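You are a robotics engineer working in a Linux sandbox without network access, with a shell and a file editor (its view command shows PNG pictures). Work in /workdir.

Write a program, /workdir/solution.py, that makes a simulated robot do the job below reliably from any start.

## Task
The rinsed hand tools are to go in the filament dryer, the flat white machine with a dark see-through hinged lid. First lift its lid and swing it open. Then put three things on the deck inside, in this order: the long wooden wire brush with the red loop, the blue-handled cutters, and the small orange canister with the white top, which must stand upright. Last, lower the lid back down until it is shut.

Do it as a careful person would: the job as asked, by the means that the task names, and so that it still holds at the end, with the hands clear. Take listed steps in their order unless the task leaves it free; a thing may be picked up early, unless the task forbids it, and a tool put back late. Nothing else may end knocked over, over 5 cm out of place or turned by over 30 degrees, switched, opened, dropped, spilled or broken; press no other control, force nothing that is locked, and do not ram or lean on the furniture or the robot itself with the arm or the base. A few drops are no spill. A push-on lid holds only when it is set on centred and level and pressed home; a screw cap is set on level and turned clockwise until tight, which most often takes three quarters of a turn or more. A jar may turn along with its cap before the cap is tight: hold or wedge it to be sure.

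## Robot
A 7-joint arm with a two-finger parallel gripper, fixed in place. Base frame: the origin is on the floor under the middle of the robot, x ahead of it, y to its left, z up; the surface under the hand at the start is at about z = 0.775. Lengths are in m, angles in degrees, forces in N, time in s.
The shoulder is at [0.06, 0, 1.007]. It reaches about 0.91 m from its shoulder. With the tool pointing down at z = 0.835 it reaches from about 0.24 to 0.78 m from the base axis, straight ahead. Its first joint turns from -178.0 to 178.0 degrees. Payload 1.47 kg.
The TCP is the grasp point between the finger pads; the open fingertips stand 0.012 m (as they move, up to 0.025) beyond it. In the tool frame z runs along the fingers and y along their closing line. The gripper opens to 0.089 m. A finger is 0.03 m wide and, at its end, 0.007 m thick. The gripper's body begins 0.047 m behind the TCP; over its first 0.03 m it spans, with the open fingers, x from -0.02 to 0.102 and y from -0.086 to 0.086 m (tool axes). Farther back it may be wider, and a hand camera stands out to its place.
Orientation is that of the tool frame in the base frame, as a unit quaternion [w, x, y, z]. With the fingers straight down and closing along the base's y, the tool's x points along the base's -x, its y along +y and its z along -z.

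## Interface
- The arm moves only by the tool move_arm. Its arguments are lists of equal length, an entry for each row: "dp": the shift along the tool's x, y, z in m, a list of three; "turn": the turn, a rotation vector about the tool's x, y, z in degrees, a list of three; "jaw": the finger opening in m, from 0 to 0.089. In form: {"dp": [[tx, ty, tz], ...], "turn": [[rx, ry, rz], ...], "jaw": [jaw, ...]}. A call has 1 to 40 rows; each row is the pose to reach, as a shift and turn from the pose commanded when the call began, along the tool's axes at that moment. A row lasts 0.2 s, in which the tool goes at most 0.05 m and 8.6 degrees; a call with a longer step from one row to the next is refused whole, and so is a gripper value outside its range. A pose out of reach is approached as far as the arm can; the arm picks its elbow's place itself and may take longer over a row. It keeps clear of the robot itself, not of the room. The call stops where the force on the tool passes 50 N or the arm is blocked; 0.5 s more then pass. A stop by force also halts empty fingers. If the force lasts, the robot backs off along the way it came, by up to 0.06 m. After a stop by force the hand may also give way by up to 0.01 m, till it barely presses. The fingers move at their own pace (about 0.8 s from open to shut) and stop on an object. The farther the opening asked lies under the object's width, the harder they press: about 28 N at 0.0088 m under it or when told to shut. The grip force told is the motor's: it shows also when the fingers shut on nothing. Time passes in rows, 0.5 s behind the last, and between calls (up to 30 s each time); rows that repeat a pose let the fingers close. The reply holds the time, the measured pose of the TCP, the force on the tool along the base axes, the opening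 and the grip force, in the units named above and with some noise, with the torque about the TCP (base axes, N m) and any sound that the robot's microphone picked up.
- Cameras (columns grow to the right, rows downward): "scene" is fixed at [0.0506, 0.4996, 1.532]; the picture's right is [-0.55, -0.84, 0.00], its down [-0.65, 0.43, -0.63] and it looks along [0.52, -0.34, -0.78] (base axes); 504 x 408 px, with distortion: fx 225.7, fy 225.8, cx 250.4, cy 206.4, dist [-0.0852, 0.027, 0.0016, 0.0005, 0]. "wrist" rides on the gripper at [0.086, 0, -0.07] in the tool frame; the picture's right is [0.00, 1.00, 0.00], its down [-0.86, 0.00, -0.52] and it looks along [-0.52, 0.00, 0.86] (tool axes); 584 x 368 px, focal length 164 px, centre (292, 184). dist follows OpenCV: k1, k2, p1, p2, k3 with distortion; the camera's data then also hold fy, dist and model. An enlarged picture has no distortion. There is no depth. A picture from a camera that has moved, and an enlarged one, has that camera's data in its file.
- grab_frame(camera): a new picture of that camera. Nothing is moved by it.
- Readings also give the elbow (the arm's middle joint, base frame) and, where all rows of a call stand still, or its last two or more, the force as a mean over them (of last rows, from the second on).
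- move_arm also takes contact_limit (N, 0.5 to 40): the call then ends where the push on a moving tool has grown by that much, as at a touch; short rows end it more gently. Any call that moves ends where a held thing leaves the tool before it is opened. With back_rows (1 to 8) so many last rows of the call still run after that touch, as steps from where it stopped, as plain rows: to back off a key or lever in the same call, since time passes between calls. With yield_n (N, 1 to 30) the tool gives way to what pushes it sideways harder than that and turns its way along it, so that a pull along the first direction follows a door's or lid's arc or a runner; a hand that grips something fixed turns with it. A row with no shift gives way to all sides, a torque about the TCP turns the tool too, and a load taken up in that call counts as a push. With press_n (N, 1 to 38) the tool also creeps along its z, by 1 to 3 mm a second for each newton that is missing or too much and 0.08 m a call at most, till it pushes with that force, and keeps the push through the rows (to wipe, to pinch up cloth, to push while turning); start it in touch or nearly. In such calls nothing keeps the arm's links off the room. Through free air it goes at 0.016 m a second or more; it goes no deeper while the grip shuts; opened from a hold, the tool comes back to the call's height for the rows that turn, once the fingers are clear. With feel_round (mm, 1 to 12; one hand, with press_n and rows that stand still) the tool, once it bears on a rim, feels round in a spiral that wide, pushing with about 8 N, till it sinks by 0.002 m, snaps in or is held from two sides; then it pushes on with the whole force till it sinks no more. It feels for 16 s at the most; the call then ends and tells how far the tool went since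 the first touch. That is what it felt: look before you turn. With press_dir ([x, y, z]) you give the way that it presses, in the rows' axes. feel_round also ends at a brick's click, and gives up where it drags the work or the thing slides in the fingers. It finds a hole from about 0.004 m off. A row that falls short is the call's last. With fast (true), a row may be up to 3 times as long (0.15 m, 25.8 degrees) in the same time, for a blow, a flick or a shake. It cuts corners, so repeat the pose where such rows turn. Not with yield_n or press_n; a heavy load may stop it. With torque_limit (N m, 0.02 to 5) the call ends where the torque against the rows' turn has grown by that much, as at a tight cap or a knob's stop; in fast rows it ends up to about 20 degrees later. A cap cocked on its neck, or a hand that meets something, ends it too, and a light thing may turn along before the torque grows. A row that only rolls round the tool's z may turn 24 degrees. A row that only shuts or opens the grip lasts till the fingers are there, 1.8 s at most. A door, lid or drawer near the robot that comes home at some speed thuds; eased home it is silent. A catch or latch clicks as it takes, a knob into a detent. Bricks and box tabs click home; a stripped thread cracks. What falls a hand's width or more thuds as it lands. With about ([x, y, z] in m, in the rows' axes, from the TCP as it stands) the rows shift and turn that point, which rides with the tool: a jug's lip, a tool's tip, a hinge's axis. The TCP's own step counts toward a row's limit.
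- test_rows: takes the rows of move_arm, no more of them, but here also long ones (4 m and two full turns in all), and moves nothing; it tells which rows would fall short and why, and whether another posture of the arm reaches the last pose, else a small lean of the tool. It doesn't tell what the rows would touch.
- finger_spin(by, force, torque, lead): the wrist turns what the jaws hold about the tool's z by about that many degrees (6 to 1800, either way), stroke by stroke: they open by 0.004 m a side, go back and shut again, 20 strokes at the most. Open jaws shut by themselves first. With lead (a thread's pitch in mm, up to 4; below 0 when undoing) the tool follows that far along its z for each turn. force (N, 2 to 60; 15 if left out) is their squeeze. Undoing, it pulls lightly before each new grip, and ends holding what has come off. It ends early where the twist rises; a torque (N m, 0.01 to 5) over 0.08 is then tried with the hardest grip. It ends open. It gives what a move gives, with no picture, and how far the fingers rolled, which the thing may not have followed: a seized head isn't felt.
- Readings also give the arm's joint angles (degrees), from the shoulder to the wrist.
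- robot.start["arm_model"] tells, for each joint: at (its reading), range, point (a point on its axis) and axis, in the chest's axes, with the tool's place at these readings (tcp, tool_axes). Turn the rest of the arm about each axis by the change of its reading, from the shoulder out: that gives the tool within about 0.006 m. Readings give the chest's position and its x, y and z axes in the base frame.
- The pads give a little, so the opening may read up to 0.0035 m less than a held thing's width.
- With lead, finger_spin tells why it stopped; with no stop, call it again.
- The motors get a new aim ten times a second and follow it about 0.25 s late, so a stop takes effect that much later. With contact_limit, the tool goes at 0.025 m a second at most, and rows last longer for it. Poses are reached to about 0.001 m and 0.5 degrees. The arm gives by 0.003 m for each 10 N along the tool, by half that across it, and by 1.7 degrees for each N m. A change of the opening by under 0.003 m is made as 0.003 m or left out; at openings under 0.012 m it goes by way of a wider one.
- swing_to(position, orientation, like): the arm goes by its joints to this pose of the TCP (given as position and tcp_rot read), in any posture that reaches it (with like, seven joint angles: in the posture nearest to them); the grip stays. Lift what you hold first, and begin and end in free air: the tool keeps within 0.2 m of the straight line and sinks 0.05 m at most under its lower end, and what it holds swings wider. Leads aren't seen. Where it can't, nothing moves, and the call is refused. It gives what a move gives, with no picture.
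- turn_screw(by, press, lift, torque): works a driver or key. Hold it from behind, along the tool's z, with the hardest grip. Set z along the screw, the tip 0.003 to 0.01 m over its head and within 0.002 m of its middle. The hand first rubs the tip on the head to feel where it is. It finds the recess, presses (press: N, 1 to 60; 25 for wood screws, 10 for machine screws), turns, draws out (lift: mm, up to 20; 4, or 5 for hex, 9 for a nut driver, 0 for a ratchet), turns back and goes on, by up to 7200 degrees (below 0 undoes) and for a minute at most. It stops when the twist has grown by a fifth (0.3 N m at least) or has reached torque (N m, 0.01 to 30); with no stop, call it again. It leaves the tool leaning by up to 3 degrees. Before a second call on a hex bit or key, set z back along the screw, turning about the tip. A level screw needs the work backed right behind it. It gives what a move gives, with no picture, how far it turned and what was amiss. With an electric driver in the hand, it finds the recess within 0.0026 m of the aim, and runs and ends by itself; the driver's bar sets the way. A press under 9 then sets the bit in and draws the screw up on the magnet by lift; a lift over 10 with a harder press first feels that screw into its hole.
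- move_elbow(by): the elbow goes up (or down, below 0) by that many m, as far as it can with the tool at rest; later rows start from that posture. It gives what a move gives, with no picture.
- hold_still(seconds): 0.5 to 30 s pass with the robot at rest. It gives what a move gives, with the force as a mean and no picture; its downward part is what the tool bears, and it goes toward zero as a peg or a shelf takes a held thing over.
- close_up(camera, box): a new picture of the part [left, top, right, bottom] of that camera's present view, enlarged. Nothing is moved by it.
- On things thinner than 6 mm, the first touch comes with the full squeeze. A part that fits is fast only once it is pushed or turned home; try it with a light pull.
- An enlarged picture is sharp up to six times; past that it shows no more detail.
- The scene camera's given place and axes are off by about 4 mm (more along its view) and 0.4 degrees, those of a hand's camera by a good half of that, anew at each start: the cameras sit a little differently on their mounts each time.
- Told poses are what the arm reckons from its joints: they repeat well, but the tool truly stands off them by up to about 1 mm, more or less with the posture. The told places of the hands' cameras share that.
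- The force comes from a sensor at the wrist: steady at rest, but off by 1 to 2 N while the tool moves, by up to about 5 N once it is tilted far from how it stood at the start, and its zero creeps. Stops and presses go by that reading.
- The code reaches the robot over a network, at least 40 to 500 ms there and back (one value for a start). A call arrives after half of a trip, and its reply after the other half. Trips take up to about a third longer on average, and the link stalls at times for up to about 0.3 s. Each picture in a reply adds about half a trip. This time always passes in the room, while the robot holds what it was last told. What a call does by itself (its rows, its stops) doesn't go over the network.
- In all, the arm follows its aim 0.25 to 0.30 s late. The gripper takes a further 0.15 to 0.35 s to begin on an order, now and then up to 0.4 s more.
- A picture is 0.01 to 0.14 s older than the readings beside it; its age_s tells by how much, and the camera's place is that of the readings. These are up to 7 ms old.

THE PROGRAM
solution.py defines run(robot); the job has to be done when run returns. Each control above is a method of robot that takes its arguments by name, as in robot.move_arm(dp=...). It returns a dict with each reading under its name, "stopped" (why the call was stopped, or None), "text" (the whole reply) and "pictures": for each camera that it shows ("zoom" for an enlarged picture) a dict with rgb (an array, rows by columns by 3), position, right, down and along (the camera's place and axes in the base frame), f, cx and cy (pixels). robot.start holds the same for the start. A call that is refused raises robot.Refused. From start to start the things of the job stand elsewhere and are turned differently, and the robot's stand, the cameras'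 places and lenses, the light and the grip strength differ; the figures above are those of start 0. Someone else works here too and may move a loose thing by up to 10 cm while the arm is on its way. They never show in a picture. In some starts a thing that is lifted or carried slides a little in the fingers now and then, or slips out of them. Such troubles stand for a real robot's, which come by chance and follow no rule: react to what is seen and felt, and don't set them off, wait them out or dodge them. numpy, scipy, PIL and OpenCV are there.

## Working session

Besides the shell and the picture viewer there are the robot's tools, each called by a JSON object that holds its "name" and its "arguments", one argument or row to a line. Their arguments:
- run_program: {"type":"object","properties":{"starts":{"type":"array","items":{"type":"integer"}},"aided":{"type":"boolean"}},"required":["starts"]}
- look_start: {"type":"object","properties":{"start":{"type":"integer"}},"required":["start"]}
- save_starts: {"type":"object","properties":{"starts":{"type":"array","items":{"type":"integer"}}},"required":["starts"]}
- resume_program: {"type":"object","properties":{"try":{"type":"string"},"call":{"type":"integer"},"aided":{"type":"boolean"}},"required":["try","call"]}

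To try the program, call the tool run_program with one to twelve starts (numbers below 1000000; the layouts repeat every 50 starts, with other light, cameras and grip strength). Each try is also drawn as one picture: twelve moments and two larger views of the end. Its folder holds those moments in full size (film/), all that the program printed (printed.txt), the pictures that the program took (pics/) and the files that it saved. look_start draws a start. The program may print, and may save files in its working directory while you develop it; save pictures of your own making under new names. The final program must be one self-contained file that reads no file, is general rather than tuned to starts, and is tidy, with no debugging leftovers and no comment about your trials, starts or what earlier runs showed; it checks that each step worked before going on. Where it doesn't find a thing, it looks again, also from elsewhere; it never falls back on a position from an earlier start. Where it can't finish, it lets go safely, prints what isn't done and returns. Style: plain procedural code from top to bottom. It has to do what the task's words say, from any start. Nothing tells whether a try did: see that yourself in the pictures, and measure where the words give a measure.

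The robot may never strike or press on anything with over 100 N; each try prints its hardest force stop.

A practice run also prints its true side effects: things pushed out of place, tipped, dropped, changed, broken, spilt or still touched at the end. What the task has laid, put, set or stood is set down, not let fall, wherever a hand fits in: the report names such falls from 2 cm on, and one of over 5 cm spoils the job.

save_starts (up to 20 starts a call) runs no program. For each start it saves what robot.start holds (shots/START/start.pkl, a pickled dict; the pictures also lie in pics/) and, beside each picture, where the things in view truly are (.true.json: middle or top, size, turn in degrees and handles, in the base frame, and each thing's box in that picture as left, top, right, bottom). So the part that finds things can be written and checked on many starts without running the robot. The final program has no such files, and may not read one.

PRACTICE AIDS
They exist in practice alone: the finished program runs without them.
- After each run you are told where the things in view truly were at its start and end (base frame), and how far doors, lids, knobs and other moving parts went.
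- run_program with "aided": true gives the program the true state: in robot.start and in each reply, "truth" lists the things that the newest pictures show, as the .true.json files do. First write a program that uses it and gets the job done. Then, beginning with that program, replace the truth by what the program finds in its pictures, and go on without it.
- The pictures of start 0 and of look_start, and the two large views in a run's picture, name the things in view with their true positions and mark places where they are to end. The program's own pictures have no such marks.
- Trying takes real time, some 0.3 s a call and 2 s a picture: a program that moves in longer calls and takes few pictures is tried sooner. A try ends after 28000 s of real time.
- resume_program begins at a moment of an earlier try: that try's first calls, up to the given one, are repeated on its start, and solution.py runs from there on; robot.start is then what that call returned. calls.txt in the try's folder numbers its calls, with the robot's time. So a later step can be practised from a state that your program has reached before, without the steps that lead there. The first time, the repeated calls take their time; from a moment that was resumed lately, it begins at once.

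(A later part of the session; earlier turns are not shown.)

```bash
cd /workdir && cat src/d_job.py src/dbg.py
```

```text
# ---------------------------------------------------------------- the lid

def handle_poses(job, angle, side, lean, pitch, follow):
    """Tool poses that hold the handle bar at a lid angle. The bar rolls between the pads, so the
    tool need follow only a part of the lid's turn."""
    R = job.dryer.R @ turn(Y, -(pitch + follow * angle)) @ hand_axes(90 * side, lean)
    return job.dryer.p + lid_axes(job.dryer, angle) @ HANDLE - 0.008 * R[..., 2], R


def reach_handle(job, goal):
    """Bring the open fingers over the handle in a way that lets the lid be swung to the goal."""
    *ways, swivel = grid((-1, 1), range(-30, 31, 10), (-8, 0, 8), (0, 0.15, 0.3), SWIVELS)
    angles = np.linspace(job.lid, goal, 7)
    stages = [stage(*handle_poses(job, angle, *ways), room(job, angle), 0.03) for angle in angles]
    above = [stage(end.p - 0.06 * end.R[..., 2], end.R, end.solids) for end in (stages[0], stages[-1])]
    cost, first = rate(job, above[:1] + stages + above[1:], swivel)
    cost += effort(job, first) + 0.015 * np.abs(ways[1]) + 0.02 * np.abs(ways[2]) + 0.5 * np.abs(ways[3] - 0.15)
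    way = travel_to_best(job, cost, first)
    debug('handle way', None if way is None else (np.array(ways)[:, way], swivel[way], cost[way]))
    return None if way is None else [choice[way] for choice in ways]


def force(job):
    return np.array(job.reply["wrist_force"])


def held_angle(job, give):
    p, R = measured(job)
    x, _, z = job.dryer.R.T @ (p + 0.008 * R[:, 2] - give - job.dryer.p)
    return np.degrees(np.arctan2(z, x) - np.arctan2(HANDLE[2], HANDLE[0]))


def swing_lid(job, goal):
    """Take the handle and swing the lid towards the goal angle, till it is there or resists."""
    way = reach_handle(job, goal)
    if way is None:
        return
    p, R = handle_poses(job, job.lid, *way)
    set_jaw(job, 0.028 if job.lid < 45 else JAW_OPEN)
    glide(job, [(p - 0.05 * R[:, 2], R)])
    rest, give = force(job), np.zeros(3)
    going = glide(job, [(p, R)], contact_limit=6)
    if going and job.lid > LID_SUNK:
        job.lid = LID_SUNK
        going = glide(job, [handle_poses(job, job.lid, *way)], contact_limit=12)
    going = going and 0.006 < set_jaw(job, 0) < 0.018
    debug_state(job, 'handle gripped')
    job.sunk = 2.0
    while going and job.lid != goal:
        onward = lid_axes(job.dryer, job.lid) @ np.cross(HANDLE, Y) / np.linalg.norm(HANDLE)
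        strain = force(job) - rest
        give += 0.00015 * (strain - onward * (strain @ onward))
        left = goal - job.lid
        end = goal if abs(left) <= 3 else job.lid + np.sign(left) * min(15, abs(left) - 2)
        angles = np.linspace(job.lid, end, 8)[1:]
        poses = [(p + give, R) for p, R in (handle_poses(job, angle, *way) for angle in angles)]
        whole = glide(job, poses, contact_limit=9 if left > 0 else 6)
        job.lid = end if whole else held_angle(job, give)
        going = whole and job.reply["gripper_width"] > 0.006
        debug_state(job, f'lid {job.lid:.1f} give {give}')
    set_jaw(job, 0.03)
    glide(job, [(job.p - 0.06 * job.R[:, 2], job.R)], step=0.015)
    set_jaw(job, JAW_OPEN)
    debug_state(job, 'handle left')


def open_lid(job):
    for _ in range(3):
        swing_lid(job, LID_OPEN)
        if job.lid > LID_SUNK + 5 and look_at_deck(job):
            return
    raise Unfinished("the lid is not open")


def shut_lid(job):
    """Ease the lid home, and tell whether it is shut. The open jaws start midway over the range to
    which it may have sunk."""
    job.lid = (LID_OPEN + LID_SUNK) / 2 + 1
    for _ in range(3):
        swing_lid(job, -1.2)
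        if job.lid < 45:
            break
    return job.lid < 0.8


# ---------------------------------------------------------------- room on the deck

def wall_gap(job, shape, p, R):
    """Gap between a thing and the lid's walls (their corners are rounded) once the lid is shut."""
    points = p[:, None] + shape.balls[:, :3] @ R.transpose(0, 2, 1)
    outside = np.abs((points - job.dryer.p) @ job.dryer.R - DECK)[..., :2] - (INSIDE - 0.025)
    beyond = np.linalg.norm(np.maximum(outside, 0), axis=-1) + np.minimum(outside.max(-1), 0) - 0.025
    return (-beyond - shape.balls[:, 3]).min(1)


def on_deck(thing):
    return thing.floor > BENCH + 0.03


def deck_rest(thing):
    return thing.shape.rests[0] if thing.shape.name == "canister" else thing.rest


def lies_well(job, thing):
    """Whether the thing is on the deck, the right way up and clear of where the lid comes down."""
    return (thing is not None and on_deck(thing) and thing.rest is deck_rest(thing)
            and wall_gap(job, thing.shape, thing.p[None], thing.R[None])[0] > 0.004)


def count_laid(job):
    """Keep on the tally only the things that, from the first on, still lie well."""
    while not all(lies_well(job, job.seen.get(shape.name)) for shape in job.shapes[:job.laid]):
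        job.laid -= 1


def deck_spots(job, thing):
    """Poses of the thing on the deck, with a cost for lying near the lid's walls or the others."""
    shape, rest = thing.shape, deck_rest(thing)
    offsets = np.arange(-0.07, 0.071, 0.01)
    x, y, yaw = grid(offsets, offsets, range(0, 360, 15))
    p = job.dryer.p + (DECK + np.column_stack([x, y, 0 * x + rest.height])) @ job.dryer.R.T
    R = job.dryer.R @ turn(UP, yaw) @ rest.axes
    cost = shortfall(wall_gap(job, shape, p, R), 0.012, 0.03) + 3 * np.hypot(x, y)
    near = np.isfinite(cost)
    p, R, cost, kind = p[near], R[near], cost[near], (yaw + (x > 0.005) + 2 * (y > 0.005))[near]
    cost += shortfall(tool_gap(thing_solids(job, shape), p, R, shape.balls), 0.004, 0.025)
    best = [np.argmin(np.where(kind == one, cost, np.inf)) for one in np.unique(kind[cost < cost.min() + 0.9])]
    return p[best], R[best], cost[best]


def bench_spots(job, thing):
    """Poses nearer to the robot, where a far thing can be put down to be taken with a better grip."""
    back, aside, yaw = grid((0.1, 0.15, 0.2), (-0.08, -0.04, 0, 0.04, 0.08), (-30, 0, 30))
    outward = (thing.p - job.arm.points[0]) * (1, 1, 0)
    reach = np.linalg.norm(outward)
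    p = thing.p + (np.outer(aside, np.cross(UP, outward)) - np.outer(back, outward)) / reach
    R = turn(UP, yaw) @ thing.R
    cost = 4 - 2 * back + shortfall(tool_gap(room(job) + thing_boxes(job, thing.shape), p, R, thing.shape.balls), 0.02, 0.06)
    best = [k for k in np.argsort(cost)[:6] if np.isfinite(cost[k]) and reach - back[k] > 0.55 and not on_deck(thing)]
    return p[best], R[best], cost[best]


def rate_places(job, thing, hold_p, hold_R):
    """For each hold (the tool's pose in the thing's frame) the cheapest way to set the thing on the
    deck: its cost, the posture over the spot and the tool's pose at the spot."""
    shape = thing.shape
    spot_p, spot_R, spot_cost = map(np.concatenate, zip(deck_spots(job, thing), bench_spots(job, thing)))
    if not len(spot_cost):
        raise Unfinished(f"there is no room on the deck for the {shape.name}")
    hold, spot, swivel = grid(range(len(hold_p)), range(len(spot_p)), (-40, 0, 40))
    hold, spot = hold.astype(int), spot.astype(int)
    p, R = spot_p[spot] + (spot_R[spot] @ hold_p[hold, :, None])[..., 0], spot_R[spot] @ hold_R[hold]
    solids = room(job) + thing_boxes(job, shape)
    jaw = shape.widths[1] + 0.01
    cost, first = rate(job, [stage(p + height * UP, R, solids, jaw) for height in (0.07, 0)], swivel)
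    fit = np.isfinite(cost)
    cost[fit] += shortfall(tool_gap(thing_solids(job, shape), p[fit], R[fit], finger_balls(jaw)), 0, 0.012)
    cost = (cost + spot_cost[spot]).reshape(len(hold_p), -1)
    best = cost.argmin(1) + np.arange(len(hold_p)) * cost.shape[1]
    return [SimpleNamespace(cost=cost.flat[k], q=first[k], p=p[k], R=R[k], spot=spot_p[spot[k]]) for k in best]


# ---------------------------------------------------------------- picking up and setting down

def grip_poses(thing, grip, flip, lean, roll):
    """Tool poses for grips on a thing, with the fingertips just clear of what it lies on."""
    grips = thing.rest.grips[grip.astype(int)]
    R = hand_axes(thing.yaw + grips[:, 3] + flip, lean, roll)
    tip = finger_tip(thing.shape.widths[0])
    corners = np.array([(x, y * (thing.shape.jaw / 2 + 0.005), tip) for x in (-0.0135, 0.0135) for y in (-1, 1)])
    lowest = (corners @ R.transpose(0, 2, 1))[..., 2].min(1)
    point = thing.p + grips[:, :3] @ thing.R.T
    back = np.maximum((thing.floor + 0.0003 - point[:, 2] - lowest) / -R[:, 2, 2], 0)
    return point - back[:, None] * R[..., 2], R


def hold_of(thing, grip, flip, lean, roll):
    """The tool's pose in the thing's frame once the pads have squared the thing up."""
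    grips = thing.rest.grips[grip.astype(int)]
    p, _ = grip_poses(thing, grip, flip, lean, roll)
    back = np.linalg.norm(thing.p + grips[:, :3] @ thing.R.T - p, axis=1, keepdims=True)
    R = thing.R.T @ hand_axes(thing.yaw + grips[:, 3] - grips[:, 4] + flip, lean)
    return grips[:, :3] - back * R[..., 2], R


def draw_length(job, thing):
    """How far a thing has to be drawn back along its length to come out from under the spools."""
    balls = placed(thing.shape.balls, thing.p, thing.R)
    lengths = np.arange(0, 0.2, 0.005)
    free = gap(job.spools, balls[:, :3] - lengths[:, None, None] * heading(thing.yaw), balls[:, 3])
    return 0.0 if free[0] > 0 else lengths[np.argmax(free > 0.008)]


def lift_poses(job, thing, p, R, pitch, swing):
    """Tool poses that take the thing up from its grip. From under a spool it is first drawn out
    with its far end low, tilting by pitch or turning by swing to miss what lies behind it."""
    poses, length, along = [], draw_length(job, thing), heading(thing.yaw)
    end = thing.p + along * thing.shape.balls[:, 0].max()
    for drawn, tilted in ((0.1, 0.4), (0.4, 0.7), (0.7, 0.9), (1, 1)) if length else ():
        tilt = turn(UP, swing * drawn) @ turn(np.cross(UP, along), pitch * tilted)
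        poses.append((end + (tilt @ (p - end)[..., None])[..., 0] - drawn * length * along + 0.01 * UP, tilt @ R))
    p, R = poses[-1] if poses else (p, R)
    return poses + [(p + max(0.04, BENCH + 0.085 - thing.floor) * UP, R)]


def rate_picks(job, thing, ways):
    """Cost and first posture of each way (grip, flip, lean, roll, pitch, swing, swivel) to pick the
    thing up, counting in how well it can then be set on the deck."""
    shape = thing.shape
    grip, flip, lean, roll, pitch, swing, swivel = ways
    p, R = grip_poses(thing, grip, flip, lean, roll)
    others, solids = thing_solids(job, shape), room(job) + thing_boxes(job, shape)
    lifts = lift_poses(job, thing, p, R, pitch, swing)
    stages = [stage(p + 0.075 * UP, R, solids), stage(p, R, solids, shape.jaw)]
    cost, first = rate(job, stages + [stage(*pose, solids, shape.widths[1]) for pose in lifts], swivel)
    cost += thing.rest.grips[grip.astype(int), 5] + 0.005 * pitch + 0.01 * np.abs(swing)
    cost += shape.lean_cost * lean ** 2 + 0.005 * np.maximum(-lean, 0) + 0.006 * roll ** 2
    fit = np.flatnonzero(np.isfinite(cost))
    near = others + job.spools + job.bottles + dryer_solids(job.dryer)[int(on_deck(thing)):]
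    cost[fit] += shortfall(tool_gap(near, p[fit], R[fit], finger_balls(shape.jaw)), 0, 0.012)
    load = np.zeros(len(fit))
    for lift_p, lift_R in lifts[:-1]:
        moved = lift_R[fit] @ R[fit].transpose(0, 2, 1)
        thing_p = lift_p[fit] + (moved @ (thing.p - p[fit])[..., None])[..., 0]
        least = np.minimum(tool_gap(others, thing_p, moved @ thing.R, shape.balls),
                           tool_gap(others, lift_p[fit], lift_R[fit], finger_balls(shape.widths[1])))
        load = np.maximum(load, shortfall(least, 0.002, 0.02))
    cost[fit] += load
    fit = np.flatnonzero(np.isfinite(cost))
    if len(fit):
        matters = np.array([[not thing.rest.is_round]] * 2 + [[True]])
        kinds, kind = np.unique(ways[:3, fit] * matters, axis=1, return_inverse=True)
        places = rate_places(job, thing, *hold_of(thing, *kinds, 0 * kinds[0]))
        cost[fit] += np.array([place.cost for place in places])[kind.ravel()]
    return cost, first


def holds(job, shape):
    return shape.widths[0] < job.reply["gripper_width"] < shape.widths[1]


def same_place(thing, other):
    turned = 0 if thing.rest.is_round else abs(wrap(thing.yaw - other.yaw))
    return thing.rest is other.rest and np.linalg.norm(thing.p - other.p) < 0.015 and turned < 8


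def let_go(job):
    """Open the fingers a little, rise clear and open them wide."""
    set_jaw(job, max(job.jaw, min(JAW_OPEN, job.reply["gripper_width"] + 0.016)))
    job.load = np.zeros((0, 4))
    glide(job, [(job.p + 0.07 * UP, job.R)], step=0.015)
    set_jaw(job, JAW_OPEN)


def pick_up(job, thing):
    """Grip the thing and lift it. Gives the hold, or None when it has to be tried afresh."""
    shape = thing.shape
    exits = ((0, 12, 24), (-22, 0, 22)) if draw_length(job, thing) else ((0,), (0,))
    ways = grid(range(len(thing.rest.grips)), (0, 180), range(-30, 61, 10), shape.rolls, *exits, SWIVELS)
    cost, first = rate_picks(job, thing, ways)
    best = travel_to_best(job, cost + effort(job, first), first)
    if best is None:
        debug('no way to pick', cost.min())
        del job.seen[shape.name]
        return None
    debug('pick', shape.name, ways[:, best], first[best], cost[best])
    now, way = sight(job, look(job), thing), ways[:, best, None]
    way[-1] = job.q[2]
    if now is None or not same_place(now, thing) or not np.isfinite(rate_picks(job, now, way)[0][0]):
        return None
    debug('   now', rate_picks(job, now, way)[0][0])
    p, R = grip_poses(now, *way[:4])
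    lifts = [(to[0], axes[0]) for to, axes in lift_poses(job, now, p, R, *way[4:6])]
    del job.seen[shape.name]
    set_jaw(job, shape.jaw)
    glide(job, [(p[0] + 0.055 * UP, R[0])])
    glide(job, [(p[0], R[0])], step=0.01, contact_limit=3)
    debug_state(job, f'down {job.p - p[0]}')
    if np.linalg.norm(job.p - p[0]) < 0.005:
        set_jaw(job, 0)
        debug_state(job, 'gripped')
        if (holds(job, shape) and glide(job, lifts[:-1], step=0.01, contact_limit=12)
                and glide(job, lifts[-1:], step=0.01) and holds(job, shape)):
            debug_state(job, 'lifted')
            hold_p, hold_R = hold_of(now, *way[:4])
            job.load = placed(shape.balls, -hold_R[0].T @ hold_p[0], hold_R[0].T)
            return SimpleNamespace(p=hold_p, R=hold_R, thing=now, q=job.q)
    debug_state(job, 'pick failed')
    put_down(job, shape, p[0][2])
    return None


def put_down(job, shape, height):
    """Lower a held thing till it bears, which should be with the TCP at that height, and let go.
    Tells whether it stayed in the hand all the way."""
    held = job.jaw == 0 and holds(job, shape)
    if held:
        glide(job, [(np.r_[job.p[:2], height - 0.015], job.R)], step=0.003, contact_limit=2.5)
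        debug_state(job, f'lowered {job.p[2] - height:.4f}')
        held = holds(job, shape)
    let_go(job)
    return held


def carry_to_deck(job, hold):
    """Bring the held thing over a free spot of the deck. Gives the place, or None."""
    for _ in range(3):
        place, = rate_places(job, hold.thing, hold.p, hold.R)
        debug('place', place.cost, place.q, job.dryer.R.T @ (place.spot - job.dryer.p) - DECK)
        if not (np.isfinite(place.cost) and travel(job, place.q) and holds(job, hold.thing.shape)):
            debug_state(job, 'not carried')
            return None
        before, laid = dict(job.seen), job.laid
        glance_at_deck(job)
        count_laid(job)
        if job.laid < laid:
            return None
        if all(same_place(job.seen[name], before[name]) for name in before):
            return place
    return None


def lay_next(job):
    """Try to bring the next thing to the deck; where that fails it is put back or was lost."""
    shape = job.shapes[job.laid]
    hold = pick_up(job, job.seen.get(shape.name) or search(job, shape))
    if hold is None:
        return
    place = carry_to_deck(job, hold)
    if place is None:
        if holds(job, shape):
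            travel(job, hold.q)
        put_down(job, shape, hold.thing.p[2])
        return
    job.laid += put_down(job, shape, place.p[2])
    job.sunk += 3
    look_at_deck(job)
    debug_placed(job, shape, place.spot)
    count_laid(job)


def load_deck(job):
    """Lay the things in their order. When one has to be laid again, the later ones follow it."""
    count_laid(job)
    for _ in range(16):
        if job.laid == len(job.shapes):
            return
        lay_next(job)
    raise Unfinished(f"the {job.shapes[job.laid].name} is not on the deck")


def begin(robot):
    x, y, z = robot.start["pictures"]["scene"]["position"]
    job = SimpleNamespace(robot=robot, arm=load_arm(robot.start), jaw=JAW_OPEN, load=np.zeros((0, 4)),
                          stand=[cylinder(*POLE, 0, 0.03, 2), cylinder(x, y, z - 0.04, 0.05, 0.4)],
                          camera_offset=np.zeros(3), dryer=None, lid=0.0, sunk=0.0, spools=[], bottles=[], seen={}, last_seen={}, shapes=shapes(), laid=0)
    note(job, robot.start)
    debug_keep(job, 'start', robot.start)
    return job


def run(robot):
    job = begin(robot)
    try:
        survey(job)
        for _ in range(3):
            open_lid(job)
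            load_deck(job)
            if shut_lid(job) and all_inside(job):
                print("Done: the three things are in the dryer and its lid is shut.")
                return
        raise Unfinished("the lid is not shut")
    except Unfinished as reason:
        print("Not done:", reason)
    finally:
        debug_save()


import pickle, time
np.set_printoptions(precision=4, suppress=True, linewidth=200)
SHOTS = []
TRUE = {}
LOG = []
def debug(*a): LOG.append(' '.join(str(x) for x in a).replace('np.float64', '').replace('np.float32', '').replace('array', ''))
def debug_truth(reply):
    for t in reply.get('truth', []): TRUE[t['name']] = t
def debug_state(job, tag):
    r = job.reply; debug_truth(r); L = TRUE.get('filament dryer lid', {})
    extra = [v for k, v in r.items() if k.startswith('out of') or 'sound' in k or 'hear' in k]
    debug(f"{r['clock']:6.1f} #{job.robot._n} {tag} | p {r['position']} F {r['wrist_force']} w {r['gripper_width']} q {np.round(r['joint angles']).astype(int).tolist()} lid {L.get('now')} {L.get('pivot')}", (r['stopped'] or '')[:70], *extra)
def debug_swing(job, q):
    if np.abs(job.q - q).max() > 3: debug('   swing off', np.round(job.q - q), 'at', np.round(q))
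def debug_keep(job, tag, reply):
    debug_truth(reply)
    for cam, p in reply['pictures'].items():
        if cam == 'scene': continue
        SHOTS.append(dict(tag=tag, cam=cam, pic={k: v for k, v in p.items() if k != 'rgb'}, png=cv2.imencode('.png', p['rgb'])[1], truth=reply.get('truth'), all=dict(TRUE), jaw=reply.get('gripper_width', job.reply['gripper_width']), q=job.q, dryer=job.dryer and (job.dryer.p, job.dryer.R)))
def debug_shot(job, tag):
    import sys; tag = sys._getframe(2).f_code.co_name; r = job.robot.grab_frame(camera='wrist'); debug_keep(job, tag, r); debug(f'shot {len(SHOTS) - 1} {tag} #{job.robot._n}'); return r
def debug_placed(job, shape, spot):
    t = job.seen.get(shape.name)
    debug('   placed', shape.name, t and (job.dryer.R.T @ (t.p - spot), 'wall', wall_gap(job, shape, t.p[None], t.R[None])))
def debug_save(): pickle.dump(SHOTS, open('shots.pkl', 'wb')); open('log.txt', 'w').write('\n'.join(LOG) + '\n')
NAMES = dict(brush='brass brush', cutters='flush cutters', canister='spent desiccant canister')
def true_pose(name, t):
    c = np.array(t['centre'])
    if name == 'canister': return c, np.eye(3)
    R = turn(UP, t['yaw'] + 90)
    return c + R @ ((0, 0.004, -0.005) if name == 'brush' else (0, 0.021, 0)), R
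def true_dryer(L):
    a = np.array(L['axis']); p = np.array(L['pivot'])
    return SimpleNamespace(p=np.array([p[0], p[1], BENCH + HINGE_HEIGHT]), R=turn(UP, np.degrees(np.arctan2(a[0], -a[1]))))
def debug_dryer(job):
    L = TRUE.get('filament dryer lid')
    if L:
        t = true_dryer(L); debug(f'   dryer err {t.R.T @ (job.dryer.p - t.p)} yaw {yaw_of(job.dryer.R):.2f} lid {L["now"]}')
def debug_found(job, shape, thing, score):
    t = TRUE.get(NAMES[shape.name]); o = f'   {shape.name} '
    if thing: o += f'{score:.2f} rest {[r is thing.rest for r in shape.rests].index(True)} at {job.dryer.R.T @ (thing.p - job.dryer.p)} yaw {thing.yaw:.0f}'
    else: o += 'none'
    if t:
        p, R = true_pose(shape.name, t)
        o += f' | true {job.dryer.R.T @ (p - job.dryer.p)} tilt {t["tilt"]}'
        if thing: o += f' ERR {np.linalg.norm((thing.p - p)[:2]) * 1000:.0f}mm {0 if thing.rest.is_round else wrap(thing.yaw - yaw_of(R)):.0f}deg'
    debug(o)
```

```bash
cd /workdir && cut -c1-230 runs/014_start6/log.txt | sed -n '25,140p'
```

```text
   brush 0.86 rest 0 at [ 0.3414  0.484  -0.044 ] yaw 131 | true [ 0.3389  0.483  -0.044 ] tilt 5 ERR 3mm -4deg
   cutters 0.77 rest 0 at [ 0.395   0.1894 -0.047 ] yaw -97 | true [ 0.3951  0.1875 -0.047 ] tilt 0 ERR 2mm -0deg
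   canister 0.98 rest 0 at [ 0.2414  0.359  -0.026 ] yaw 0 | true [ 0.2411  0.3584 -0.026 ] tilt 0 ERR 1mm 0deg
shot 4 overview #11
obstacle 0.1 [ 0.448   0.5632 -0.052 ] 1.0
obstacle 0.1 [ 0.456   0.7621 -0.052 ] 0.99
obstacle 0.1 [ 0.2575  0.767  -0.052 ] 0.98
obstacle 0.1 [ 0.4547  0.9622 -0.052 ] 0.95
obstacle 0.1 [ 0.2497  0.9662 -0.052 ] 0.9
obstacle 0.1 [ 0.2465  0.5633 -0.052 ] 0.89
   brush 0.82 rest 0 at [ 0.34    0.4829 -0.044 ] yaw 134 | true [ 0.3389  0.483  -0.044 ] tilt 5 ERR 1mm -1deg
   cutters 0.98 rest 0 at [ 0.3963  0.1895 -0.047 ] yaw -96 | true [ 0.3951  0.1875 -0.047 ] tilt 0 ERR 2mm 1deg
   canister 0.95 rest 0 at [ 0.2429  0.3593 -0.026 ] yaw 0 | true [ 0.2411  0.3584 -0.026 ] tilt 0 ERR 2mm 0deg
handle way (([-1.  ,  0.  , -8.  ,  0.15]), (0.0), (0.9195188269201399))
  36.0 #17 handle gripped | p [0.5723, 0.3753, 0.8945] F [1.3, 0.9, 0.3] w 0.0116 q [37, 45, -1, 63, -1, 80, 82] lid 0.0 [0.371, 0.172, 0.827] 
  40.0 #18 lid 15.0 give [0.0001 0.0001 0.    ] | p [0.5543, 0.3574, 0.9666] F [-2.2, 1.2, -1.4] w 0.0116 q [36, 34, -1, 70, 0, 82, 81] lid 14.9 [0.371, 0.172, 0.827] 
  44.0 #19 lid 30.0 give [-0.0003  0.0002 -0.0001] | p [0.5239, 0.3265, 1.0302] F [-0.2, 3.0, -0.4] w 0.0116 q [36, 22, -1, 78, 0, 84, 80] lid 29.9 [0.371, 0.172, 0.827] 
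  48.0 #20 lid 45.0 give [-0.0005  0.0006 -0.    ] | p [0.4828, 0.2857, 1.0802] F [0.0, 3.0, 0.1] w 0.0112 q [35, 8, -1, 89, 0, 85, 79] lid 44.9 [0.371, 0.172, 0.827] 
  52.0 #21 lid 60.0 give [-0.0007  0.0008  0.0001] | p [0.4339, 0.2369, 1.1127] F [-0.7, 3.1, 1.1] w 0.0116 q [34, -7, -2, 101, 0, 85, 77] lid 60.0 [0.371, 0.172, 0.827] 
  56.0 #22 lid 75.0 give [-0.001   0.0012  0.0002] | p [0.3813, 0.1843, 1.1263] F [-1.9, 2.7, -1.2] w 0.0116 q [33, -22, -3, 113, 0, 86, 75] lid 74.9 [0.371, 0.172, 0.827] 
  59.3 #23 lid 84.3 give [-0.0014  0.0015 -0.    ] | p [0.3476, 0.15, 1.1284] F [-0.7, 1.3, -1.2] w 0.0116 q [31, -32, -3, 121, 0, 87, 74] lid 85.3 [0.371, 0.173, 0.831] stopped in row 7: the force on the tool changed by as much a
  65.1 #26 handle left | p [0.3438, 0.1461, 1.1878] F [-0.3, 0.2, -0.3] w 0.0888 q [31, -30, -3, 109, 0, 96, 73] lid 85.3 [0.371, 0.173, 0.831] 
shot 5 look_at_deck #30
deck 0.80702776
   dryer err [-0.0002 -0.0007  0.    ] yaw 45.34 lid 85.3
   brush none | true [ 0.3385  0.4824 -0.044 ] tilt 5
   cutters none | true [ 0.3947  0.1869 -0.047 ] tilt 0
   canister none | true [ 0.2407  0.3578 -0.026 ] tilt 0
   swing off [-0. -2.  4.  1. -4. -2.  0.] at [ 87.  69. -60.  45.  74.  79. -89.]
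pick brush [  1.   0.  20.  -5.   0.   0. -60.] [ 86.8825  69.2123 -60.      44.8471  74.1417  79.3812 -88.5063] 0.9998674454401417
shot 6 pick_up #34
   brush 0.91 rest 0 at [ 0.3395  0.4833 -0.044 ] yaw 134 | true [ 0.3385  0.4824 -0.044 ] tilt 5 ERR 1mm -1deg
   now 0.9814999411684274
  89.9 #37 down [0. 0. 0.] | p [0.3069, 0.7115, 0.8056] F [-1.0, 0.7, -1.1] w 0.046 q [87, 72, -52, 50, 71, 70, -92] lid 85.3 [0.371, 0.173, 0.831] 
  91.9 #38 gripped | p [0.3065, 0.7115, 0.8061] F [-1.6, 0.0, -1.0] w 0.026 q [87, 72, -52, 50, 71, 70, -92] lid 85.3 [0.371, 0.173, 0.831] 
  99.4 #40 lifted | p [0.3693, 0.647, 0.9009] F [-0.8, 0.6, -1.7] w 0.0236 q [87, 60, -57, 60, 68, 78, -99] lid 85.3 [0.371, 0.173, 0.831] 
place 0.0008622843670413009 [ 46.1875  18.4567   0.      98.8881 -17.1234  74.7805 130.1433] [ 0.    -0.     0.008]
shot 7 glance_at_deck #44
 115.2 #45 lowered 0.0037 | p [0.4586, 0.3225, 0.8647] F [0.6, -0.7, 1.4] w 0.0196 q [46, 23, 0, 104, -18, 66, 133] lid 82.8 [0.371, 0.173, 0.83] stopped in row 25: the force on the tool changed by as much as was ask
shot 8 look_at_deck #50
deck 0.75342983
   dryer err [ 0.     -0.0006  0.    ] yaw 45.34 lid 82.8
   brush 0.95 rest 0 at [0.1332 0.0117 0.011 ] yaw -94 | true [0.1335 0.0131 0.007 ] tilt 1 ERR 1mm -0deg
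   cutters none | true [ 0.3945  0.1868 -0.047 ] tilt 0
   canister none | true [ 0.2404  0.3577 -0.026 ] tilt 0
   placed brush (([0.0034, 0.0119, 0.    ]), 'wall', ([0.029]))
   swing off [-2. -2.  4.  0. -4. -2.  1.] at [ 86.  61. -60.  75.  74.  49. -44.]
pick cutters [  0. 180.  30.   0.   0.   0. -60.] [ 86.4404  61.3894 -60.      75.2056  74.3423  48.6995 -44.1883] 1.679530040379986
shot 9 pick_up #56
   cutters 1.00 rest 0 at [ 0.3967  0.1848 -0.047 ] yaw -96 | true [ 0.3945  0.1868 -0.047 ] tilt 0 ERR 3mm 1deg
   now 1.7730792537368032
 141.7 #59 down [0. 0. 0.] | p [0.5425, 0.5815, 0.8037] F [-2.2, 0.4, -0.8] w 0.0384 q [82, 65, -51, 75, 76, 40, -48] lid 82.8 [0.371, 0.173, 0.83] 
 143.8 #60 gripped | p [0.5425, 0.5815, 0.8045] F [-2.1, 0.6, -0.1] w 0.0116 q [83, 65, -51, 75, 76, 40, -48] lid 82.8 [0.371, 0.173, 0.83] 
 146.6 #61 lifted | p [0.5423, 0.5817, 0.8893] F [-2.0, 0.8, -2.3] w 0.0112 q [85, 58, -57, 75, 69, 47, -42] lid 82.8 [0.371, 0.173, 0.83] 
place 0.8401596745738726 [ 43.1233  26.0131   0.      89.573  -23.2219  84.5661 134.6769] [ 0.06  -0.02   0.005]
 149.7 #62 not carried | p [0.5415, 0.5771, 0.8986] F [-1.2, 0.4, -0.4] w 0.0 q [83, 58, -56, 72, 63, 52, -26] lid 82.8 [0.371, 0.173, 0.83] the held thing left the tool; the commanded pose is now the measured o
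shot 10 overview #68
obstacle 0.1 [ 0.2438  0.5626 -0.052 ] 0.95
   brush 0.85 rest 0 at [0.1377 0.015  0.011 ] yaw -94 | true [0.1335 0.0131 0.007 ] tilt 1 ERR 5mm -0deg
   cutters 0.98 rest 0 at [ 0.4009  0.1838 -0.047 ] yaw -101 | true [ 0.401   0.1851 -0.047 ] tilt 0 ERR 1mm 0deg
   canister 0.77 rest 0 at [ 0.2407  0.358  -0.026 ] yaw 0 | true [ 0.2404  0.3577 -0.026 ] tilt 0 ERR 0mm 0deg
   swing off [-2. -2.  4.  0. -4. -2.  1.] at [ 86.  62. -60.  75.  72.  47. -38.]
pick cutters [  0. 180.  30.   0.   0.   0. -60.] [ 86.2529  62.0067 -60.      74.501   72.25    47.2263 -38.3127] 1.7266690708409662
shot 11 pick_up #72
   cutters 1.00 rest 0 at [ 0.4023  0.1826 -0.047 ] yaw -100 | true [ 0.401   0.1851 -0.047 ] tilt 0 ERR 3mm 1deg
   now 1.8286275923734447
 173.8 #75 down [0. 0. 0.] | p [0.5479, 0.5825, 0.8038] F [-2.2, 0.8, -0.2] w 0.038 q [82, 66, -51, 74, 73, 39, -42] lid 82.8 [0.371, 0.173, 0.83] 
 175.5 #76 gripped | p [0.5479, 0.5821, 0.8037] F [-2.4, -0.1, 1.1] w 0.0 q [82, 66, -51, 74, 73, 39, -42] lid 82.8 [0.371, 0.173, 0.83] 
 175.5 #76 pick failed | p [0.5479, 0.5821, 0.8037] F [-2.4, -0.1, 1.1] w 0.0 q [82, 66, -51, 74, 73, 39, -42] lid 82.8 [0.371, 0.173, 0.83] 
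shot 12 overview #83
   brush 0.87 rest 0 at [0.138  0.0156 0.011 ] yaw -95 | true [0.1335 0.0131 0.007 ] tilt 1 ERR 5mm -1deg
   cutters 0.97 rest 0 at [ 0.4037  0.124  -0.047 ] yaw -59 | true [ 0.4022  0.1239 -0.047 ] tilt 0 ERR 1mm 0deg
   canister 0.79 rest 0 at [ 0.2405  0.3579 -0.026 ] yaw 0 | true [ 0.2404  0.3577 -0.026 ] tilt 0 ERR 0mm 0deg
pick cutters [  3.   0.  30.   5.   0.   0. -60.] [ 84.8191  67.9662 -60.      54.7721  25.3958  68.7218  81.2712] 1.830411574384187
shot 13 pick_up #87
   cutters 1.00 rest 0 at [ 0.4029  0.1221 -0.047 ] yaw -59 | true [ 0.4022  0.1239 -0.047 ] tilt 0 ERR 2mm 0deg
   now 1.8822431389821026
 201.2 #90 down [-0.0002 -0.0003  0.    ] | p [0.522, 0.5455, 0.8057] F [-0.1, 0.0, 1.5] w 0.0376 q [85, 72, -55, 59, 24, 60, 84] lid 82.8 [0.371, 0.173, 0.83] stopped in row 6: the force on the tool changed by as much as was aske
 202.9 #91 gripped | p [0.5219, 0.5455, 0.8059] F [-0.4, -0.3, 1.3] w 0.0124 q [85, 72, -55, 59, 24, 60, 84] lid 82.8 [0.371, 0.173, 0.83] 
 204.8 #92 pick failed | p [0.5224, 0.5459, 0.8493] F [-0.4, -0.2, 0.9] w 0.0 q [85, 68, -56, 58, 22, 64, 83] lid 82.8 [0.371, 0.173, 0.83] stopped in row 5: the held thing left the tool; the commanded pose is 
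shot 14 overview #98
obstacle 0.1 [ 0.3512 -0.2638 -0.052 ] 1.0
   brush none | true [0.1335 0.0131 0.007 ] tilt 1
   cutters 0.99 rest 0 at [ 0.4028  0.1249 -0.047 ] yaw -55 | true [ 0.4018  0.1257 -0.047 ] tilt 0 ERR 1mm 1deg
   canister none | true [ 0.2404  0.3577 -0.026 ] tilt 0
pick cutters [  3.   0.  30.   5.   0.   0. -60.] [ 87.4809  65.9422 -60.      60.7714  25.3504  64.2702  77.3346] 1.7947630277952018
shot 15 pick_up #102
   cutters 1.00 rest 0 at [ 0.4018  0.1237 -0.047 ] yaw -55 | true [ 0.4018  0.1257 -0.047 ] tilt 0 ERR 2mm 1deg
   now 1.7811709678803425
 231.7 #105 down [-0.0004 -0.      0.    ] | p [0.5199, 0.5435, 0.8057] F [-0.2, -0.4, 1.4] w 0.0376 q [86, 70, -54, 64, 24, 57, 81] lid 82.8 [0.371, 0.173, 0.83] stopped in row 6: the force on the tool changed by as much as was a
 233.5 #106 gripped | p [0.5197, 0.5436, 0.8058] F [-0.6, -0.3, 1.2] w 0.0124 q [86, 70, -54, 64, 24, 57, 81] lid 82.8 [0.371, 0.173, 0.83] 
 236.2 #107 lifted | p [0.521, 0.5431, 0.8905] F [-0.5, -0.4, 0.1] w 0.0124 q [86, 63, -56, 60, 21, 64, 79] lid 82.8 [0.371, 0.173, 0.83] 
place 0.848093441232111 [ 42.6028  28.6127   0.      84.7861 -20.0334  89.4437 141.0515] [ 0.02  -0.05   0.005]
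shot 16 glance_at_deck #111
   brush none | true [0.1335 0.0131 0.007 ] tilt 1
 249.7 #112 lowered -0.0019 | p [0.4931, 0.2843, 0.8589] F [1.2, -0.5, 1.4] w 0.012 q [43, 33, -1, 91, -20, 80, 144] lid 82.1 [0.371, 0.173, 0.83] stopped in row 27: the force on the tool changed by as much as was ask
shot 17 look_at_deck #117
deck 0.7388094
   dryer err [-0.0004 -0.0007  0.    ] yaw 45.34 lid 82.1
   brush 0.94 rest 0 at [0.1334 0.0121 0.011 ] yaw -94 | true [0.1339 0.0131 0.007 ] tilt 1 ERR 1mm 0deg
   cutters 0.97 rest 0 at [ 0.1505 -0.0469  0.008 ] yaw -117 | true [ 0.1498 -0.0465  0.006 ] tilt 1 ERR 1mm 1deg
   canister none | true [ 0.2408  0.3577 -0.026 ] tilt 0
   placed cutters (([0.0001, 0.003 , 0.    ]), 'wall', ([0.0232]))
pick canister [ 0.  0. 20.  0.  0.  0.  0.] [ 74.995   33.3941   0.      88.0528 -23.6251  55.5394  87.9878] 1.663192095120515
shot 18 pick_up #120
   canister 1.00 rest 0 at [ 0.2412  0.3571 -0.026 ] yaw 0 | true [ 0.2408  0.3577 -0.026 ] tilt 0 ERR 1mm 0deg
   now 1.665292095120515
 269.5 #123 down [0. 0. 0.] | p [0.2868, 0.5948, 0.8034] F [-0.7, -0.2, 0.2] w 0.0796 q [75, 40, 0, 90, -26, 48, 92] lid 82.1 [0.371, 0.173, 0.83] 
 272.0 #124 gripped | p [0.2867, 0.5949, 0.8037] F [-0.7, -0.1, 0.2] w 0.0444 q [75, 40, 0, 90, -26, 47, 92] lid 82.1 [0.371, 0.173, 0.83] 
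 274.4 #125 pick failed | p [0.2867, 0.5945, 0.8691] F [-0.8, -0.3, -0.2] w 0.0048 q [74, 34, 1, 89, -24, 54, 88] lid 82.1 [0.371, 0.173, 0.83] stopped in row 8: the held thing left the tool; the commanded pose is 
shot 19 overview #130
obstacle 0.1 [ 0.0419  0.5532 -0.052 ] 0.99
   brush 0.96 rest 0 at [0.1376 0.0198 0.011 ] yaw -92 | true [0.1339 0.0131 0.007 ] tilt 1 ERR 8mm 2deg
   cutters none | true [ 0.1498 -0.0465  0.006 ] tilt 1
   canister 0.99 rest 0 at [ 0.2511  0.3451 -0.026 ] yaw 0 | true [ 0.2506  0.345  -0.026 ] tilt 0 ERR 0mm 0deg
pick canister [ 5.  0. 50.  0.  0.  0.  0.] [  63.8772   24.1363    0.      111.5951   89.296    26.841  -114.3408] 1.3120858703621319
```

```bash
cd /workdir && cut -c1-230 runs/014_start8/log.txt | grep -A45 -m1 "^pick"; ls runs/014_start8 runs/014_start8/film
```

```text
pick brush [  1.   0.  30.  -5.  12.   0. -80.] [ 92.4652  77.7195 -80.      48.2205 103.993   84.6229 -88.929 ] 1.4208337832162299
shot 6 pick_up #40
   brush 0.88 rest 0 at [ 0.334   0.4866 -0.044 ] yaw 133 | true [ 0.3329  0.4859 -0.044 ] tilt 5 ERR 1mm -2deg
   now 1.4994935442819808
  83.6 #43 down [0. 0. 0.] | p [0.2739, 0.7422, 0.8062] F [0.8, 0.5, 0.6] w 0.046 q [91, 80, -69, 48, 99, 77, -94] lid 89.3 [0.336, 0.21, 0.833] 
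  85.0 #44 gripped | p [0.2735, 0.7423, 0.8067] F [-0.7, 0.4, 1.6] w 0.026 q [91, 80, -69, 48, 99, 77, -94] lid 89.3 [0.336, 0.21, 0.833] 
  92.3 #46 pick failed | p [0.3329, 0.6796, 0.9341] F [0.3, 0.2, 0.4] w 0.0 q [89, 70, -80, 47, 88, 92, -91] lid 89.3 [0.336, 0.21, 0.833] stopped in row 9: the held thing left the tool; the commanded pose is  thud
shot 7 overview #53
obstacle 0.1 [ 0.4428  0.5654 -0.052 ] 1.0
obstacle 0.1 [ 0.453   0.7623 -0.052 ] 0.99
obstacle 0.1 [ 0.2504  0.7676 -0.052 ] 0.99
obstacle 0.1 [ 0.4479  0.961  -0.052 ] 0.99
obstacle 0.1 [ 0.2461  0.9654 -0.052 ] 0.93
   brush 0.75 rest 0 at [ 0.3538  0.3151 -0.044 ] yaw 106 | true [ 0.3536  0.3152 -0.046 ] tilt 0 ERR 0mm -2deg
   cutters none | true [ 0.1161  0.2438 -0.047 ] tilt 0
   canister none | true [ 0.244   0.3032 -0.026 ] tilt 0
   swing off [-1. -3.  6. -0. -5. -2. -0.] at [ 91.  75. -80.  53.  91.  83. -68.]
pick brush [  0.   0.  20.   0.   0.   0. -80.] [ 90.7504  75.4889 -80.      52.9205  90.983   83.3433 -68.2544] 0.5593033680874376
shot 8 pick_up #57
   brush 0.91 rest 0 at [ 0.3537  0.3146 -0.044 ] yaw 107 | true [ 0.3536  0.3152 -0.046 ] tilt 0 ERR 1mm -1deg
   now 0.7312136716212969
 113.4 #60 down [0. 0. 0.] | p [0.3645, 0.6851, 0.8037] F [0.4, -0.1, 0.5] w 0.046 q [91, 77, -69, 56, 87, 74, -72] lid 86.0 [0.337, 0.207, 0.832] 
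 115.0 #61 gripped | p [0.3646, 0.6851, 0.8041] F [0.9, -0.1, 1.0] w 0.0164 q [91, 77, -69, 56, 87, 74, -72] lid 86.0 [0.337, 0.207, 0.832] 
 116.8 #62 pick failed | p [0.3652, 0.6847, 0.8642] F [0.5, 0.8, 0.0] w 0.0 q [90, 73, -73, 54, 85, 79, -70] lid 86.0 [0.337, 0.207, 0.832] stopped in row 7: the held thing left the tool; the commanded pose is 
shot 9 overview #70
   brush 0.88 rest 0 at [ 0.3534  0.3112 -0.044 ] yaw 102 | true [ 0.3531  0.3134 -0.046 ] tilt 0 ERR 2mm -0deg
   cutters 0.98 rest 0 at [ 0.1189  0.2431 -0.047 ] yaw -142 | true [ 0.1161  0.2438 -0.047 ] tilt 0 ERR 3mm -1deg
   canister 0.94 rest 0 at [ 0.2453  0.3018 -0.026 ] yaw 0 | true [ 0.244   0.3032 -0.026 ] tilt 0 ERR 2mm 0deg
   swing off [-2. -2.  5. -0. -5. -2.  1.] at [ 94.  63. -60.  63.  68.  65. -66.]
pick brush [  0.   0.  20.  -5.   0.   0. -60.] [ 94.1539  63.1235 -60.      63.4994  68.275   64.9589 -65.7532] 0.6595494127686058
shot 10 pick_up #74
   brush 0.90 rest 0 at [ 0.3529  0.3137 -0.044 ] yaw 102 | true [ 0.3531  0.3134 -0.046 ] tilt 0 ERR 0mm -0deg
   now 0.6450246888252505
 139.0 #77 down [0. 0. 0.] | p [0.3633, 0.682, 0.8058] F [0.0, 0.4, 0.6] w 0.0464 q [93, 66, -52, 66, 68, 56, -68] lid 86.0 [0.337, 0.207, 0.832] 
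 141.2 #78 gripped | p [0.3632, 0.682, 0.8062] F [-0.3, 0.8, 1.5] w 0.0168 q [93, 66, -52, 66, 68, 56, -68] lid 86.0 [0.337, 0.207, 0.832] 
 143.6 #79 lifted | p [0.3629, 0.6823, 0.8914] F [0.5, 0.2, -0.1] w 0.0168 q [92, 60, -54, 63, 62, 63, -64] lid 86.0 [0.337, 0.207, 0.832] 
place 0.09904362100830741 [ 45.3886  15.374    0.     102.6738 -14.2477  76.9084 140.6009] [ 0.01  -0.     0.008]
shot 11 glance_at_deck #84
 158.0 #85 lowered -0.0009 | p [0.436, 0.303, 0.8601] F [-0.2, -0.3, 0.5] w 0.0164 q [46, 20, -1, 108, -15, 67, 143] lid 85.7 [0.337, 0.207, 0.832] stopped in row 27: the force on the tool changed by as much as was ask
   swing off [-5.  0.  5.  0. -1.  0.  1.] at [ 53.  11.   0.  97. -14.  79. 116.]
shot 12 look_at_deck #90
deck 0.74429435
   dryer err [-0.0005  0.0003  0.    ] yaw 44.86 lid 85.7
   brush 0.92 rest 0 at [ 0.1424 -0.0002  0.011 ] yaw -90 | true [0.142  0.0015 0.007 ] tilt 1 ERR 2mm -1deg
   cutters 0.89 rest 0 at [ 0.1189  0.2378 -0.047 ] yaw -142 | true [ 0.1172  0.2443 -0.047 ] tilt 0 ERR 7mm -1deg
   canister none | true [ 0.2451  0.3036 -0.026 ] tilt 0
runs/014_start8:
calls.txt
film
film.png
log.txt
pics
printed.txt
shots.pkl
solution.py

runs/014_start8/film:
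00_0s.png
01_20s.png
02_40s.png
03_60s.png
04_80s.png
05_99s.png
06_120s.png
07_141s.png
08_169s.png
09_199s.png
10_235s.png
11_267s.png
```

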